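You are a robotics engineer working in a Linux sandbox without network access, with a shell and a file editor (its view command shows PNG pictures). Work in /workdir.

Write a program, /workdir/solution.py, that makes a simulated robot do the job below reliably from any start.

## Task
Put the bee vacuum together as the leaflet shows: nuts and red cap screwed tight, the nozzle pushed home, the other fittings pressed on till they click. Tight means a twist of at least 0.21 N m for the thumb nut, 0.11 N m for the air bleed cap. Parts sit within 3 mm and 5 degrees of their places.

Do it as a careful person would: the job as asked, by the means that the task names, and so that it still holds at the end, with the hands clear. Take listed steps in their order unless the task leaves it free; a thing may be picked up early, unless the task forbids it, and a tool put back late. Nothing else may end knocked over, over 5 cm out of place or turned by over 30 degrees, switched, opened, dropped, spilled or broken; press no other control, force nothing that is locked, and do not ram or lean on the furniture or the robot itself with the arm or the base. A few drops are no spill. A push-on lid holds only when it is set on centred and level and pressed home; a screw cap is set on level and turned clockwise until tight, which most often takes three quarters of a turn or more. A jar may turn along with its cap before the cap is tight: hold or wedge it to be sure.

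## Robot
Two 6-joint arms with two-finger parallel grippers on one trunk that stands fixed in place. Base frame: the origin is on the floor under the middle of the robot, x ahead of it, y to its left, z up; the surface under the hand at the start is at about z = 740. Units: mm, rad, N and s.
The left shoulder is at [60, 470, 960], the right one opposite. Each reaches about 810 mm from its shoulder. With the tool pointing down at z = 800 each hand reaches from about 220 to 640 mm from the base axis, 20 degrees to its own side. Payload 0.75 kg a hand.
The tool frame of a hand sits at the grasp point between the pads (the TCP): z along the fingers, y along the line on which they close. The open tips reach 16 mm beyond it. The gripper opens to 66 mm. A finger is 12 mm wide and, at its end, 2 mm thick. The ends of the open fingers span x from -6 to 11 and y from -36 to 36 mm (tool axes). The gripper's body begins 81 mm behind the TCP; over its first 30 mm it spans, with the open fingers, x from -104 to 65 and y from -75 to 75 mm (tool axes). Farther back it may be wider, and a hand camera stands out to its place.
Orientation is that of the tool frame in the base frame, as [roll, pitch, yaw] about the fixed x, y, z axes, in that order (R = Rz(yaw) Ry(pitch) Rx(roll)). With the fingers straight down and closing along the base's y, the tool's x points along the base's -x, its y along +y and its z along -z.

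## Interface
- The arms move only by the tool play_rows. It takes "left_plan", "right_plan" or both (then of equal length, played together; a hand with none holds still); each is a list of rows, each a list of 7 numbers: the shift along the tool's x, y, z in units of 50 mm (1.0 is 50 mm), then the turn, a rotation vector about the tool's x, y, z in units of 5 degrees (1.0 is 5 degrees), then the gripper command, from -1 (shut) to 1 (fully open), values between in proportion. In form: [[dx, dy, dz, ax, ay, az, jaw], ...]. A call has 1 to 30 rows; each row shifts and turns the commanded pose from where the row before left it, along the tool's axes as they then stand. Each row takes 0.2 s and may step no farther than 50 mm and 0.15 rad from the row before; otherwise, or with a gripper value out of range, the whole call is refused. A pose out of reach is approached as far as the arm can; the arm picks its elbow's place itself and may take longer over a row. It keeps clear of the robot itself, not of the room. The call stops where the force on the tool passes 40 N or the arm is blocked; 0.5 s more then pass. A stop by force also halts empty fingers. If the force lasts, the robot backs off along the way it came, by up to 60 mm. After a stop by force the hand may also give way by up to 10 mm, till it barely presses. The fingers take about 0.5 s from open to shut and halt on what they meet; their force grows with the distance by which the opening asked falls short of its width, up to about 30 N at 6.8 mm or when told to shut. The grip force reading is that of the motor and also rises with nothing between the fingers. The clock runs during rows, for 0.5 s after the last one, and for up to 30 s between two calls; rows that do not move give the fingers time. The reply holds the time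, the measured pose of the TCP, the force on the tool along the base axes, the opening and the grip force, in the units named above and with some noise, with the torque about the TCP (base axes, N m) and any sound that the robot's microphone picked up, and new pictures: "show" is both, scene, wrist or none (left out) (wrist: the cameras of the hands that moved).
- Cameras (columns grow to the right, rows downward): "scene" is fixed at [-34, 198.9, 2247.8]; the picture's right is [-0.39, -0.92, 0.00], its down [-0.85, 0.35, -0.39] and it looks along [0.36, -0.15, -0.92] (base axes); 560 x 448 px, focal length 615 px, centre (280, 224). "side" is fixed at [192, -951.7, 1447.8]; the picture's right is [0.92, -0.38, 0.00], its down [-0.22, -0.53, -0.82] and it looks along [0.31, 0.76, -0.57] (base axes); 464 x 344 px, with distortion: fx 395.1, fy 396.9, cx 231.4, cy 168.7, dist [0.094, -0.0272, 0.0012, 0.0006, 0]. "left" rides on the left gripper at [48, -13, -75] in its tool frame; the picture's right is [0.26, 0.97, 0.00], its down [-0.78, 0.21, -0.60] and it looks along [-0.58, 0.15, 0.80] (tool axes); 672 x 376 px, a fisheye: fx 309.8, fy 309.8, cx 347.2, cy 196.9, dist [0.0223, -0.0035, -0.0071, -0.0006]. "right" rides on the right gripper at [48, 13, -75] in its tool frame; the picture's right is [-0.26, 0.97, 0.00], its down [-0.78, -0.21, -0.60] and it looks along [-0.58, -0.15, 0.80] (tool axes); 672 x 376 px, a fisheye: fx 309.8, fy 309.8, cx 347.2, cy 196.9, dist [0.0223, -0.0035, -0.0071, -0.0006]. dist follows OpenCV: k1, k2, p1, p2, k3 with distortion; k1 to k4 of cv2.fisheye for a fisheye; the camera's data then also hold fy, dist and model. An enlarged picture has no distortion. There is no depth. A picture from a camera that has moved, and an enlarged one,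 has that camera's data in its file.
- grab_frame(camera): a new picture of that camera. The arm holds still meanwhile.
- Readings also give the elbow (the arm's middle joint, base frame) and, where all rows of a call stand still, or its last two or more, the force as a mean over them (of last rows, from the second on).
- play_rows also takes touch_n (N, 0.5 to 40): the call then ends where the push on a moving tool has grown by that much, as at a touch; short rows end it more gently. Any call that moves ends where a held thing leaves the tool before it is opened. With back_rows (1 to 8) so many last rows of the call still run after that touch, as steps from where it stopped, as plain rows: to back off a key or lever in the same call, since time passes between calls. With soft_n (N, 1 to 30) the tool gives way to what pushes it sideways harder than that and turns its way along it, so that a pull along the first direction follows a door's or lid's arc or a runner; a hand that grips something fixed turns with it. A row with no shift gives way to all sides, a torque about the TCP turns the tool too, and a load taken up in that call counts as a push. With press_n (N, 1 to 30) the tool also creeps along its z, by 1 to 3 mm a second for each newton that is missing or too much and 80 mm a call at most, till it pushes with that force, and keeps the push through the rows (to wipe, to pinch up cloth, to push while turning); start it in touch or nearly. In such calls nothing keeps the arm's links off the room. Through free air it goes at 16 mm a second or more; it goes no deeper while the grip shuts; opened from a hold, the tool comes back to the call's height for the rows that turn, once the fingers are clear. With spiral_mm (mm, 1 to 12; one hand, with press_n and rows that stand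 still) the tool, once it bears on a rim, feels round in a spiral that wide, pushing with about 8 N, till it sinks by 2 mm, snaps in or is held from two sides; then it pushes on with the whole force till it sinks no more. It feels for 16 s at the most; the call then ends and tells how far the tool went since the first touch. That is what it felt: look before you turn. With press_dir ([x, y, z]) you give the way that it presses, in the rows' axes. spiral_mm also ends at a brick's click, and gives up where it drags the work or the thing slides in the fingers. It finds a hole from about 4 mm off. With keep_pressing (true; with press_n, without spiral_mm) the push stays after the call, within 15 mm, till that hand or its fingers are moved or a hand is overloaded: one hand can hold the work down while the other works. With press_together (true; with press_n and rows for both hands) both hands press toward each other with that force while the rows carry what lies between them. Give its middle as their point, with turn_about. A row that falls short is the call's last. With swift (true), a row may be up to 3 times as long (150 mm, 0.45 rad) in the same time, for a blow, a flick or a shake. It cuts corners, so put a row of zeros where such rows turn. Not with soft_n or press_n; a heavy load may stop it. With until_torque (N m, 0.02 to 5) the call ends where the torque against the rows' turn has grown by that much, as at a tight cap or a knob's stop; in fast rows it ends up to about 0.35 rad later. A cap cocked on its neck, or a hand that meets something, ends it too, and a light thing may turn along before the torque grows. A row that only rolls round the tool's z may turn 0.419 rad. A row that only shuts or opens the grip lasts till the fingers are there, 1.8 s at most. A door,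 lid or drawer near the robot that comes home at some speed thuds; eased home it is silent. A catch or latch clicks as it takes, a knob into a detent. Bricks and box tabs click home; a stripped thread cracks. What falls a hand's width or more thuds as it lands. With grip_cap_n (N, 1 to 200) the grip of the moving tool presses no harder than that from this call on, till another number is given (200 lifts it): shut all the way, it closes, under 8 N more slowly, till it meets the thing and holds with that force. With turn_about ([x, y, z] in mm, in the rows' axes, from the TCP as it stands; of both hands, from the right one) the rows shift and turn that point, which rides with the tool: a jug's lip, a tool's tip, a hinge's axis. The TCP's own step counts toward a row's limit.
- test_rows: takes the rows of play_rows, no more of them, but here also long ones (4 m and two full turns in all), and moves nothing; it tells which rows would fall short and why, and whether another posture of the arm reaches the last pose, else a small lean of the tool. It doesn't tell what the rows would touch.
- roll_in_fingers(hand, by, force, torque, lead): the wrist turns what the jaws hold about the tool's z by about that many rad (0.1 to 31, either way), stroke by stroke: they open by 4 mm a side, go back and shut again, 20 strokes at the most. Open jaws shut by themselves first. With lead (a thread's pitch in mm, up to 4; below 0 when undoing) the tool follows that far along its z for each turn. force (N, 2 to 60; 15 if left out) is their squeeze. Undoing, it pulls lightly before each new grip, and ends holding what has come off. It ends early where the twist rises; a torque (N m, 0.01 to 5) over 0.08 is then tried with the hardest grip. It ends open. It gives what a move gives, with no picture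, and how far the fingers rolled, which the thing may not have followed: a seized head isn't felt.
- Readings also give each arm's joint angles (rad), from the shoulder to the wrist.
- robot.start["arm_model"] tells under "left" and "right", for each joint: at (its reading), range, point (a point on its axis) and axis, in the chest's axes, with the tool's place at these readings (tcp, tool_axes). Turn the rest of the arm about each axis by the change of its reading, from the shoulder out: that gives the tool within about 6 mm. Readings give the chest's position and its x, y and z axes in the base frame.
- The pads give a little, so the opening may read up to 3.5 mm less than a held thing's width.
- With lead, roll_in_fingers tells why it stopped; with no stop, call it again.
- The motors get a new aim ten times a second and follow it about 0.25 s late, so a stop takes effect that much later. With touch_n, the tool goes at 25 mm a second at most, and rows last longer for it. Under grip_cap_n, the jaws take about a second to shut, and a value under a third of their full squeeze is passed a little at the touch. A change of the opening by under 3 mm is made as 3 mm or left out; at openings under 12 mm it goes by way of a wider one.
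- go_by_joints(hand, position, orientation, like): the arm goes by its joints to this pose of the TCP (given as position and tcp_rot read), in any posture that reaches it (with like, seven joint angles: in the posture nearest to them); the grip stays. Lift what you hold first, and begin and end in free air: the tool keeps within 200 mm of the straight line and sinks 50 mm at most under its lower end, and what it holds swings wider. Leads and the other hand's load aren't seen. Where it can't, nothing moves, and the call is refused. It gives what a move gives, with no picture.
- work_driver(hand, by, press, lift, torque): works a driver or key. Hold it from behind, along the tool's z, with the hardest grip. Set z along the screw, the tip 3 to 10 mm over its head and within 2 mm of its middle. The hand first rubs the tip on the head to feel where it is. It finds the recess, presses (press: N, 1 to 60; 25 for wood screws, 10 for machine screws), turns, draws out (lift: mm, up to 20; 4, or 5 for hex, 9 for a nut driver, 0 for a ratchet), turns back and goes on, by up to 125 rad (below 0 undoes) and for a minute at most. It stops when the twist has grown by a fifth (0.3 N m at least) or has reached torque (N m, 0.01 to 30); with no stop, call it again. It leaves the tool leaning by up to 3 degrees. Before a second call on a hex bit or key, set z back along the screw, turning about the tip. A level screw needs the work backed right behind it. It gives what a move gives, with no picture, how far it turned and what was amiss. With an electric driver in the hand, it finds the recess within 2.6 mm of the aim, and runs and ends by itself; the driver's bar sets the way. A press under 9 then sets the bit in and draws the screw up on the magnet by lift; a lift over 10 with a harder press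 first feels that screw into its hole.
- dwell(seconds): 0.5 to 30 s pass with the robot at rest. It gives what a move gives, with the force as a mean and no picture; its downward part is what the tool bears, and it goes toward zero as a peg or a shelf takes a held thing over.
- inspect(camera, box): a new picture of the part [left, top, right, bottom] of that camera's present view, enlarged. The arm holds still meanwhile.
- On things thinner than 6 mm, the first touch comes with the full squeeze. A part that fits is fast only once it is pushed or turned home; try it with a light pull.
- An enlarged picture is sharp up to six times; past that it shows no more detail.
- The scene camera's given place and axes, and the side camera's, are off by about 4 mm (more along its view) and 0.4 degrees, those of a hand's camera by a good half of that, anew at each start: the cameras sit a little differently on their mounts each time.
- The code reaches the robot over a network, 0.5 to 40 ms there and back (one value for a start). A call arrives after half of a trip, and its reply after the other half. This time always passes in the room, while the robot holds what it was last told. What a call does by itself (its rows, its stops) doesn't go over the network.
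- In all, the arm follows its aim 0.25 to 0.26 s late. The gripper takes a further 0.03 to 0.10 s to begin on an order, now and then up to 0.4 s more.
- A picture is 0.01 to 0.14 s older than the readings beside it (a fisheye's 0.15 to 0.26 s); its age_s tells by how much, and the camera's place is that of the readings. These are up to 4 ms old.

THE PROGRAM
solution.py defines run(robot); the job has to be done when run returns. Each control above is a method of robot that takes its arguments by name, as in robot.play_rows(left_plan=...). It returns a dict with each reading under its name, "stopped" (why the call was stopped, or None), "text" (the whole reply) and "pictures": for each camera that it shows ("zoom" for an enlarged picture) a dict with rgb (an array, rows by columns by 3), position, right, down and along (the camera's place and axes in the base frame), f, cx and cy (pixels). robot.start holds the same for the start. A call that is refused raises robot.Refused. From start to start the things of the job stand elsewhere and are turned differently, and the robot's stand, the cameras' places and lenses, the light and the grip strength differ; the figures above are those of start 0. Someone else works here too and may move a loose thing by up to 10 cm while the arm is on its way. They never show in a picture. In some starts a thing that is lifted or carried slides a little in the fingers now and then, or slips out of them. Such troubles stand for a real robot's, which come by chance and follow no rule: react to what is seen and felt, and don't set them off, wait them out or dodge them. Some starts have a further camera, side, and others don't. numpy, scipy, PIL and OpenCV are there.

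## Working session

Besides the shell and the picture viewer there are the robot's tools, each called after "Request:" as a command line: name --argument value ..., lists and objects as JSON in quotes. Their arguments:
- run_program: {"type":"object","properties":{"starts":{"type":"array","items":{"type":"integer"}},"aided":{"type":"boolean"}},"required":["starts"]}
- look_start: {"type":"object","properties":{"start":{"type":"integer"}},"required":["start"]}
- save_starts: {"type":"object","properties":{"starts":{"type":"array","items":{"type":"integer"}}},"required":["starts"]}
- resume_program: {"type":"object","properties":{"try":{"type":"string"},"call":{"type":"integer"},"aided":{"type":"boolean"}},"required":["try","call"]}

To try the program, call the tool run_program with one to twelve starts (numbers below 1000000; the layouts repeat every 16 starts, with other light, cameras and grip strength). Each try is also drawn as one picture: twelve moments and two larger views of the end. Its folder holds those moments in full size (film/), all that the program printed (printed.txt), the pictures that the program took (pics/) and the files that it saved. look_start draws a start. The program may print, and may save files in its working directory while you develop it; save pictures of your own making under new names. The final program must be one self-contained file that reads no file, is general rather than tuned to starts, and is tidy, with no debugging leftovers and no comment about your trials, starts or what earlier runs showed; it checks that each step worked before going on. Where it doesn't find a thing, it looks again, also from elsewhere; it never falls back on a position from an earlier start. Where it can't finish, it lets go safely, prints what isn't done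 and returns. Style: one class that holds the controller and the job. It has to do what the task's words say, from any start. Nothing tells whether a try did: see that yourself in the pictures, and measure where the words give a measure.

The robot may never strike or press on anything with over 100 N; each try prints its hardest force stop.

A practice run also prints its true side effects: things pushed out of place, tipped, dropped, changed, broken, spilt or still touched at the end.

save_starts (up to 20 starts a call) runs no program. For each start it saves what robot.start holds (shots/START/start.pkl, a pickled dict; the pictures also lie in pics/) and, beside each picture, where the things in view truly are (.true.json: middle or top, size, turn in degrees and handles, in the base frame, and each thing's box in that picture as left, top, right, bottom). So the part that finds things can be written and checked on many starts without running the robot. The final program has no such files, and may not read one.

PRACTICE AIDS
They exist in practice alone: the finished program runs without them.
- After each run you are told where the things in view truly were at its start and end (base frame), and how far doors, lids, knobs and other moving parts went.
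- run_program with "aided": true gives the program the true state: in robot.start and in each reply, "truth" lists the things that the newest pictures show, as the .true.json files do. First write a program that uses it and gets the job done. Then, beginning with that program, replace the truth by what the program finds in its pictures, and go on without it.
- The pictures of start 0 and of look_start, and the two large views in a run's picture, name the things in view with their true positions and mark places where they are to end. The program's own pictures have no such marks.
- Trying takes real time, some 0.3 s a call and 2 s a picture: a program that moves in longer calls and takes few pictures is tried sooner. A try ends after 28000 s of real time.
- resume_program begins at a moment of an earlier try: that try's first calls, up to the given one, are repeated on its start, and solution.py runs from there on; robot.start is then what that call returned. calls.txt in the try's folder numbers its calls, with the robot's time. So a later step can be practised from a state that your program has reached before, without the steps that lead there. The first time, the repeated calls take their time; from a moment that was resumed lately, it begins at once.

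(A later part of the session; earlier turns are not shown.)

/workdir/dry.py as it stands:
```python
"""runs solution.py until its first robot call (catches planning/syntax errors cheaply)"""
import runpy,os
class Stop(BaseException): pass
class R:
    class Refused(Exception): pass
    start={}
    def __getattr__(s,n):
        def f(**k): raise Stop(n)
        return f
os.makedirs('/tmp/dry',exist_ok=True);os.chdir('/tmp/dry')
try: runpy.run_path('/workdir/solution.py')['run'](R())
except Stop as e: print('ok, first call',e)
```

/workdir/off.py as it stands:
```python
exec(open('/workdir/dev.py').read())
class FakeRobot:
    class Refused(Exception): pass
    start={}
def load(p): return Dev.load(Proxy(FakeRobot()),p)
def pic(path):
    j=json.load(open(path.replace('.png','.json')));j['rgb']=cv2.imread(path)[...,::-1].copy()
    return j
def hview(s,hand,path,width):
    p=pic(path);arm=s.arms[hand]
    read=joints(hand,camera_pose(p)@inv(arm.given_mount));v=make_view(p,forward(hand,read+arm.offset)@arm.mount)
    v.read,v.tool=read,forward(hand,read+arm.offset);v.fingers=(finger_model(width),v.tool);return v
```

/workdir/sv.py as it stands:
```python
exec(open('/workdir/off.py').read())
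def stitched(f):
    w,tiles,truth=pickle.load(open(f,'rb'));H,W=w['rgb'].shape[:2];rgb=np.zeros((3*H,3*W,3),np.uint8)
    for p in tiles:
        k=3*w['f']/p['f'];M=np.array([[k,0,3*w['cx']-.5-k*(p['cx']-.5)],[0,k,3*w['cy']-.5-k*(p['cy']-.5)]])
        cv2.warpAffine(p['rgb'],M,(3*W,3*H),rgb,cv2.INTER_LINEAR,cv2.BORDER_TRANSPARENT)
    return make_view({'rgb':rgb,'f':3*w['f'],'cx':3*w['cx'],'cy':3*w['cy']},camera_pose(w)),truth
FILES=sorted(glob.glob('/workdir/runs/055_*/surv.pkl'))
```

View /workdir/v/a.png

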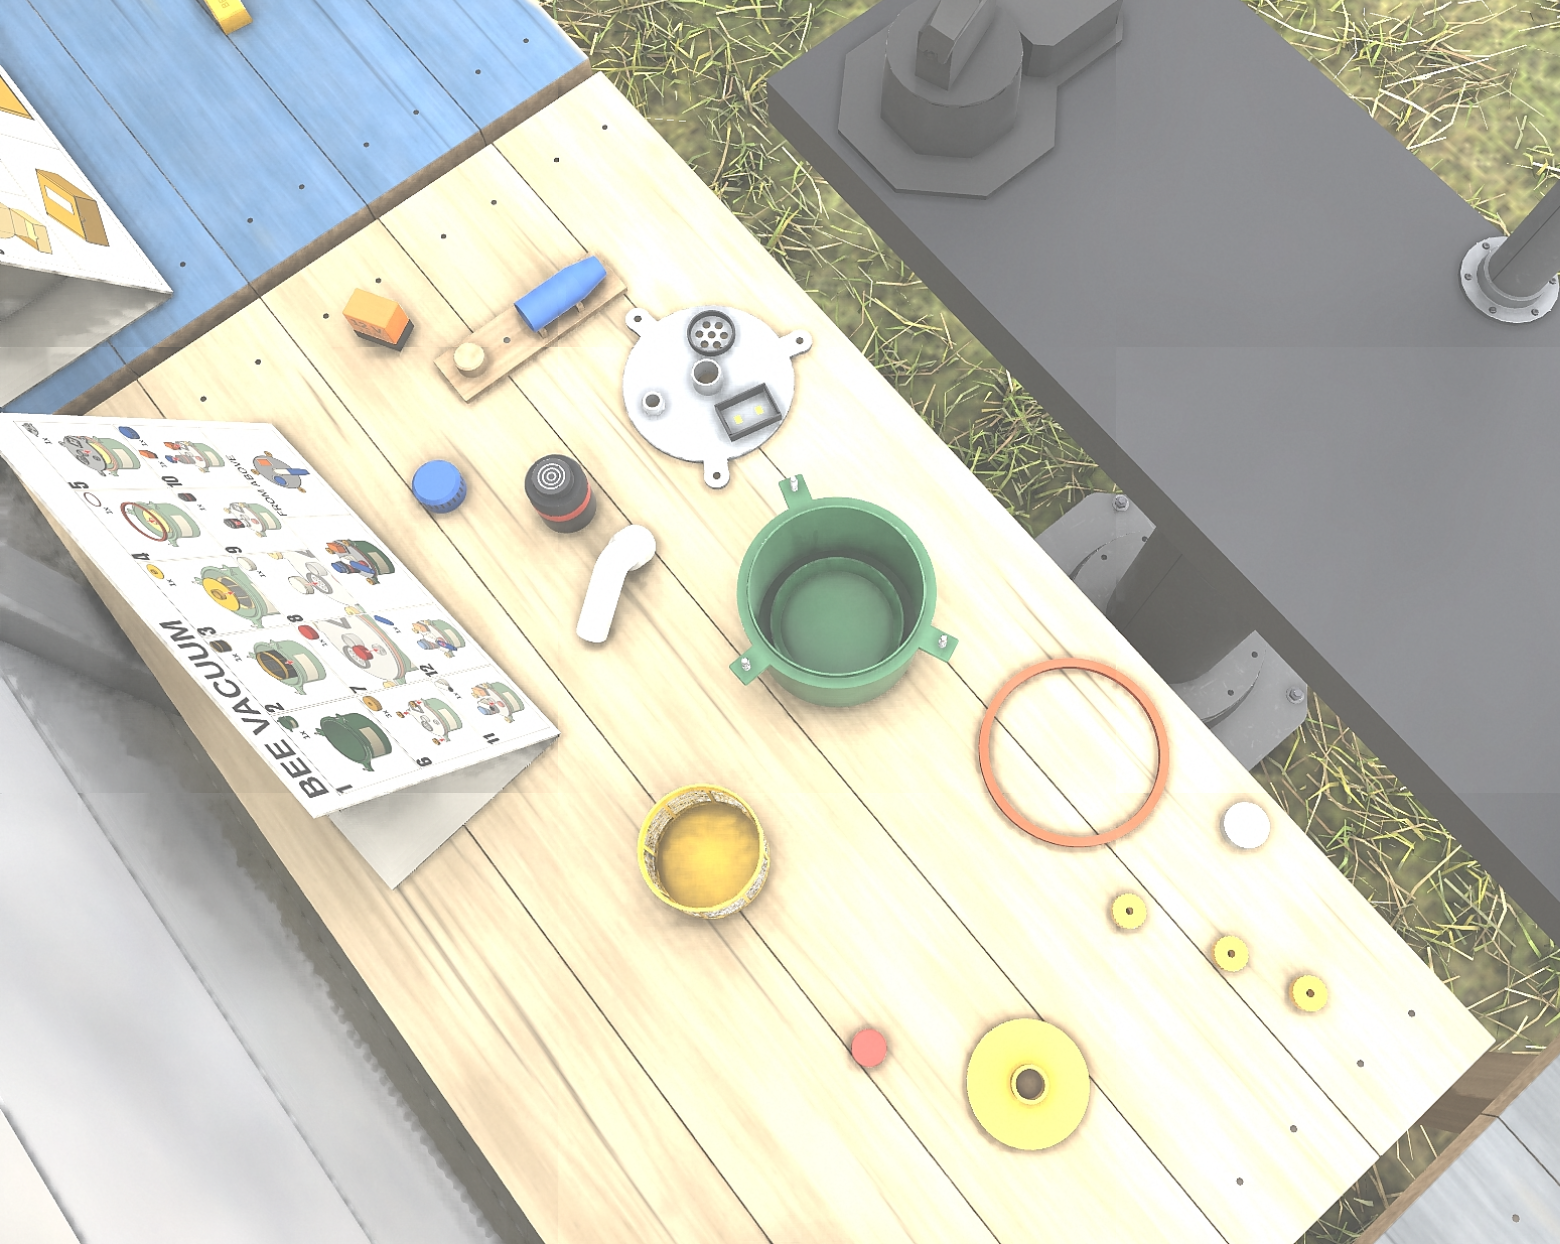

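```bash
cd /workdir && wc -l src/*.py dev.py off.py dry.py sv.py && cat src/a_geometry.py src/b_models.py
```

```text
  148 src/a_geometry.py
  167 src/b_models.py
  175 src/c_vision.py
  101 src/d_space.py
   76 src/e_parts.py
  379 src/f_control.py
  274 src/g_handling.py
   66 src/h_screwing.py
  131 dev.py
   12 off.py
   12 dry.py
    8 sv.py
 1549 total
"""Assembles the bee vacuum with two arms. Lengths are in mm, angles in rad, poses are 4 x 4 matrices."""
import re
from types import SimpleNamespace as Record

import cv2
import numpy as np
from scipy.optimize import least_squares
from scipy.spatial.transform import Rotation

DEG = np.pi / 180
TABLE = 740.0
HANDS = ('left', 'right')
SIDE = {'left': 1, 'right': -1}
OTHER = {'left': 'right', 'right': 'left'}


# ---------------------------------------------------------------- geometry

def pose(rotation=None, position=(0, 0, 0)):
    result = np.eye(4)
    if rotation is not None:
        result[:3, :3] = rotation
    result[:3, 3] = position
    return result


def inv(T):
    return pose(T[:3, :3].T, -T[:3, :3].T @ T[:3, 3])


def rot(x=0.0, y=0.0, z=0.0):
    return cv2.Rodrigues(np.array([x, y, z], float))[0]


def rotvec(rotation):
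    return Rotation.from_matrix(rotation).as_rotvec()


def at(x=0.0, y=0.0, z=0.0, yaw=0.0):
    return pose(rot(z=yaw), (x, y, z))


def step(vector):
    """The pose given by a shift and a rotation vector."""
    return pose(rot(*vector[3:]), vector[:3])


def gap(A, B):
    """Shift and rotation vector that lead from pose A to pose B, in A's axes."""
    return np.r_[A[:3, :3].T @ (B[:3, 3] - A[:3, 3]), rotvec(A[:3, :3].T @ B[:3, :3])]


def apply(T, points):
    return np.asarray(points, float) @ T[:3, :3].T + T[:3, 3]


def norm(vector):
    return float(np.linalg.norm(vector))


def wrap(angle):
    return (angle + np.pi) % (2 * np.pi) - np.pi


def yaw_of(T):
    return np.arctan2(T[1, 0] - T[0, 1], T[0, 0] + T[1, 1])


def lean_of(T):
    return np.arccos(np.clip(T[2, 2], -1, 1))


def raised(T, height):
    return at(z=height) @ T


def upright(T, z=None):
    return at(T[0, 3], T[1, 3], T[2, 3] if z is None else z, yaw_of(T))


def down(heading=0.0, tilt=0.0):
    """Tool axes with the fingers down, the camera looking along heading, the tips leaning that way by tilt."""
    return rot(z=heading) @ rot(y=np.pi - tilt)


# ---------------------------------------------------------------- the arms

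UPPER_ARM = np.array([59.5, 0, 300.0])
FOREARM = 300.0
WRIST_TO_TCP = 199.8
EASY_REACH = 590.0  # from the shoulder to the wrist
JOINT_LOW = np.array([-3.05, -1.81, 0.33, -1.9, 0.2, -3.05])
JOINT_HIGH = np.array([3.05, 1.22, 3.1, 1.9, 2.19, 3.05])


def shoulder(hand):
    return np.array([60.0, 470.0 * SIDE[hand], 960.0])


def chain(hand, q):
    """Tool pose at the joint angles q, with each joint's axis and a point on it."""
    waist = rot(z=q[0])
    elbow = shoulder(hand) + waist @ rot(y=q[1]) @ UPPER_ARM
    forearm = waist @ rot(y=q[1] + q[2])
    wrist = elbow + FOREARM * forearm[:, 2]
    rolled = forearm @ rot(z=q[3])
    tool = rolled @ rot(y=q[4]) @ rot(z=q[5])
    axes = np.array([waist[:, 2], waist[:, 1], waist[:, 1], forearm[:, 2], rolled[:, 1], tool[:, 2]])
    points = np.array([shoulder(hand), shoulder(hand), elbow, wrist, wrist, wrist])
    return pose(tool, wrist + WRIST_TO_TCP * tool[:, 2]), axes, points


def forward(hand, q):
    return chain(hand, q)[0]


def levers(hand, q, behind=0.0):
    """Shift of a point of the tool's axis per rad of each joint."""
    T, axes, points = chain(hand, q)
    return np.cross(axes, T[:3, 3] - behind * T[:3, 2] - points)


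def joints(hand, T):
    """Joint angles for a tool pose, elbow up; a pose out of reach gives a straight arm."""
    wrist = T[:3, 3] - WRIST_TO_TCP * T[:3, 2] - shoulder(hand)
    upper, offset = norm(UPPER_ARM), np.arctan2(UPPER_ARM[0], UPPER_ARM[2])
    bend = np.arccos(np.clip((wrist @ wrist - upper ** 2 - FOREARM ** 2) / (2 * upper * FOREARM), -1, 1))
    waist = np.arctan2(wrist[1], wrist[0])
    lift = (np.arctan2(np.hypot(*wrist[:2]), wrist[2]) - offset
            - np.arctan2(FOREARM * np.sin(bend), upper + FOREARM * np.cos(bend)))
    R = (rot(z=waist) @ rot(y=lift + bend + offset)).T @ T[:3, :3]
    return np.array([waist, lift, bend + offset, np.arctan2(R[1, 2], R[0, 2]), np.arccos(np.clip(R[2, 2], -1, 1)),
                     np.arctan2(R[2, 1], -R[2, 0])])


def room_in_joints(q):
    return float(np.min(np.minimum(q - JOINT_LOW, JOINT_HIGH - q)))


def play(hand, q):
    """Middle and half width of the band by which each joint stays behind its aim."""
    load = levers(hand, q, 110)[1, 2] / 400
    middle = np.array([0, 0.93 * load, -0.42, 0, 0, 0])
    half = np.array([0.1, 0.65 * abs(load) + 0.01, 0.3, 0.1, 0.12, 0.18])
    return middle * DEG, half * DEG


GIVE = np.array([0.83, 0.16, 0.2, 0.6, 0.9, 3.0]) * DEG / 1000  # rad per N mm


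# ---------------------------------------------------------------- edge models of the parts

ORIGIN = np.eye(4)


def circle(r, z, frame=ORIGIN, count=40, span=(0, 360)):
    a = (span[0] + (np.arange(count) + 0.5) / count * (span[1] - span[0])) * DEG
    points = np.c_[r * np.cos(a), r * np.sin(a), np.full(count, z)]
    return 'edges', (apply(frame, points), np.c_[-np.sin(a), np.cos(a), 0 * a] @ frame[:3, :3].T)


def line(p, q, frame=ORIGIN, count=10):
    p, q = apply(frame, [p, q])
    share = (np.arange(count)[:, None] + 1) / (count + 1)
    return 'edges', (p + share * (q - p), np.tile((q - p) / norm(q - p), (count, 1)))


def flank(r0, z0, r1, z1, frame=ORIGIN, count=8):
    """The two outlines of a cone, which depend on the point of view."""
    return 'flanks', (r0, z0, r1, z1, frame, count)


def tube(outer, inner, z0, z1, frame=ORIGIN):
    return 'tubes', (outer, inner, z0, z1, inv(frame))


def solid(planes, frame=ORIGIN):
    """The convex body of all points p with plane[:3] . p < plane[3]."""
    planes = np.array(planes, float)
    normals = planes[:, :3] @ frame[:3, :3].T
    return 'solids', (normals, planes[:, 3] + normals @ frame[:3, 3])


def block(low, high, frame=ORIGIN):
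    return solid(np.r_[np.c_[np.eye(3), high], -np.c_[np.eye(3), low]], frame)


def turned(*profile, bore=0.0):
    """Edges and body of a part of revolution, from (radius, height) pairs going up."""
    pieces = [circle(r, z, count=67) for r, z in profile]
    for (r0, z0), (r1, z1) in zip(profile, profile[1:]):
        if z1 > z0:
            pieces.append(tube(min(r0, r1), bore, z0, z1))
        if z1 > z0 + 3.5:
            pieces.append(flank(r0, z0, r1, z1))
    return pieces


def model(pieces, rough=0.08):
    """rough: by how much facets or ribs depart from the edges."""
    shape = Record(rough=rough, **{kind: [data for name, data in pieces if name == kind]
                                   for kind in ('edges', 'flanks', 'tubes', 'solids')})
    shape.points = np.vstack([points for points, _ in shape.edges])
    shape.low, shape.high = shape.points.min(0), shape.points.max(0)
    return shape


LUGS = [at(yaw=angle * DEG) @ at(98) for angle in (90, 200, 340)]
BETWEEN_LUGS = ((100, 190), (210, 330), (350, 440))
MOTOR_SEAT = at(-44, 24)
BLEED_NECK = at(0, -57)
BATTERY_BAY = at(49, 20)
ELBOW_TUBE = pose(rot(x=np.pi / 2), (0, 0, 55))
PEG = at(65, 0, 8)
LEAN_ON_PEG = pose(rot(x=7 * DEG))
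CRADLE = pose(rot(y=-np.pi / 2), (0, 1, 25))


def can_model():
    pieces = [tube(75, 72, 0, 120), tube(83, 72, 108.5, 114), tube(75, 0, 0, 3), circle(75, 0), flank(75, 0, 75, 100),
              circle(75, 120), circle(72, 120, count=60), circle(60, 20)]
    pieces += [circle(83, z, count=20, span=span) for span in BETWEEN_LUGS for z in (108.5, 114)]
    for lug in LUGS:
        pieces += [block((-20, -11, 107), (11, 11, 112.5), lug), line((11, -11, 112.5), (11, 11, 112.5), lug, 6),
                   tube(3, 0, 112.5, 134, lug), flank(3, 112.5, 3, 133, lug, 5), circle(2, 136, lug, 8)]
        pieces += [line((-15, y, 112.5), (11, y, 112.5), lug, 6) for y in (-11, 11)]
    return model(pieces)


def plate_model():
    seat, neck = MOTOR_SEAT, BLEED_NECK
    pieces = [tube(83, 0, 0, 5), tube(82, 0, 0, 6),
              tube(15, 12, 6, 25), circle(13.8, 26, count=24), circle(11.9, 26), circle(15, 6, count=24),
              tube(24, 20, 6, 12.8, seat), tube(22.8, 21.2, 6, 14, seat), circle(24, 6, seat), circle(20, 6, seat),
              circle(23.3, 13.5, seat, 24), circle(4, 6, seat, 8),
              tube(11, 7, 6, 15.5, neck), circle(9.5, 17, neck, 14), circle(6.9, 17, neck, 20)]
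    pieces += [circle(4, 6, seat @ at(yaw=k * 60 * DEG) @ at(12), 8) for k in range(6)]
    pieces += [circle(r, z, count=20, span=span) for span in BETWEEN_LUGS for r, z in ((82, 6), (83, 5))]
    for lug in LUGS:
        pieces += [circle(12, 6, lug, 14, (-86, 86)), circle(12, 0, lug, 8, (-86, 86)), tube(12, 0, 0, 6, lug),
                   block((-18, -11, 0), (0, 11, 6), lug)]
        pieces += [line((-16, y, 6), (-4, y, 6), lug, 4) for y in (-11, 11)]
    for bay in (BATTERY_BAY, BATTERY_BAY @ at(yaw=np.pi)):
        pieces += [block((15.5, -26.5, 6), (18.5, 26.5, 16), bay), block((-18.5, 23.5, 6), (18.5, 26.5, 16), bay)]
        for x, y, z in ((18.5, 26.5, 6), (18.5, 26.5, 18), (15.5, 23.5, 6)):
            pieces += [line((x, -y, z), (x, y, z), bay, 8), line((-x, y, z), (x, y, z), bay, 6)]
    return model(pieces)


def battery_model():
    pieces = [block((-15, -23, 0), (15, 23, 16.4)), block((-14.5, -22.5, 0), (14.5, 22.5, 49))]
    for frame in (ORIGIN, at(yaw=np.pi)):
        for x, y, z in ((15, 23, 0), (15, 23, 16.4), (14.5, 22.5, 49)):
            pieces += [line((x, -y, z), (x, y, z), frame, 14), line((-x, y, z), (x, y, z), frame)]
        for y in (-1, 1):
            pieces += [line((15, 23 * y, 0), (15, 23 * y, 16), frame, 4), line((14.4, 22.5 * y, 16), (14.4, 22.5 * y, 49), frame)]
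    return model(pieces, 0.2)


def elbow_model():
    pieces = [circle(18.5, 0), circle(18.5, 23, count=24), circle(15.2, 0, count=20), flank(18.5, 0, 18.5, 23, count=10),
              tube(18.5, 15.2, 0, 23.5), tube(14, 0, 21, 40), flank(14, 27, 14, 40, count=4)]
    for k, angle in enumerate((np.arange(18) + 0.5) * 5 * DEG):
        frame = pose(rot(x=angle), (0, -15 * (1 - np.cos(angle)), 40 + 15 * np.sin(angle)))
        pieces += [flank(14, -2, 14, 2, frame, 1)] + [tube(13.8, 0, -3, 3, frame)] * (k % 3 == 1)
    return model(pieces + [tube(14, 0, 15, 75, ELBOW_TUBE), flank(14, 15, 14, 75, ELBOW_TUBE, 24),
                           circle(14, 75, ELBOW_TUBE), circle(11.4, 75, ELBOW_TUBE, 24)])


def board_model():
    pieces = [block((-100, -27.7, 0), (93, 27.7, 8)), tube(14, 0, 0, 16, PEG), circle(14, 16, PEG), circle(14, 0, PEG, 20),
              flank(14, 0, 14, 16, PEG, 5), circle(2.9, 8, at(25), 8), circle(2.9, 8, at(-91), 8)]
    pieces += [line((-100, y, 8), (93, y, 8), count=24) for y in (-27.7, 27.7)]
    pieces += [line((x, -27.7, 8), (x, 27.7, 8)) for x in (-100, 93)]
    pieces += [block((x - 3, -22.5, 8), (x + 3, 22.5, 21)) for x in (-49, -5.5)]
    return model(pieces, 0.15)


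def finger_corners(opening, back):
    """Corners of both fingers' cross-sections at a distance back from the tips."""
    return [(x, side * (opening / 2 + y), 16 - back) for side in (1, -1)
            for x in (-1.5 - 0.342 * back, 8.5 + 0.202 * back) for y in (0.091 * back, 1.67 + 0.429 * back)]


def finger_model(opening):
    tip, middle, far = (np.reshape(finger_corners(opening, back), (2, 4, 3)) for back in (0, 25, 30))
    pieces = []
    for k, side in enumerate((1, -1)):
        pieces += [line(tip[k, 2], tip[k, 0], count=8), line(tip[k, 0], far[k, 0], count=20),
                   line(tip[k, 3], middle[k, 3], count=20), line(tip[k, 2], tip[k, 3], count=2),
                   solid([(0, 0, 1, 16), (0, 0, -1, 90), (1, 0, 0.202, 11.7), (-1, 0, 0.342, 7),
                          (0, -side, -0.06, -opening / 2 - 1.7), (0, side, 0.429, opening / 2 + 8.5)])]
    return model(pieces, 0.02)


SHAPES = {
    'can': can_model(),
    'cage': model([tube(50, 48, 86, 100), circle(50, 100, count=60), circle(48, 100, count=60), circle(49.5, 0),
                   circle(50, 86), flank(50, 5, 50, 100), tube(50, 48, 0, 86), tube(49, 0, 0, 3)]),
    'cage top': model(turned((50, 6), (50, 9), bore=11.85) + turned((15, 9), (15, 22), bore=11.85) + [circle(11.85, 22)]),
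    'ring': model([tube(83.5, 75.5, 0, 8)] + [circle(r, z, count=120) for r in (83.5, 75.5) for z in (0, 8)]),
    'plate': plate_model(),
    'nut': model(turned((13.72, 5), (13.72, 16), bore=3.26) + [circle(3.26, 16, count=16)], 0.3),
    'cap': model(turned((14.3, 0), (14.3, 15.1)), 0.25),
    'filter': model(turned((19.5, 1.5), (19.5, 16.5)) + [circle(18, 0), circle(18, 18), tube(18, 0, 0, 18)], 0.15),
    'motor': model(turned((27, 0), (27, 33.3), (27, 45.7)) + [tube(27, 0, 45, 62), tube(25, 0, 62, 64.7), tube(17.5, 0, 64, 75)]
                   + [flank(27, 46, 27, 62), circle(26.2, 63.3, count=30), circle(17.2, 74.6, count=24)]
                   + [circle(r + d, 75.2, count=16) for r in (3.5, 7.5, 11.5) for d in (-0.7, 0.7)], 0.15),
    'battery': battery_model(),
    'muffler': model(turned((22.5, 0), (22.5, 22), (19, 26)), 0.15),
    'elbow': elbow_model(),
    'board': board_model(),
    'nozzle': model([circle(17, 0), flank(17, 0, 17, 60), flank(17, 60, 11, 90), circle(11, 90),
                     circle(8.7, 90, count=20), tube(17, 8.7, 0, 60), tube(11, 8.7, 60, 90)]),
}
```

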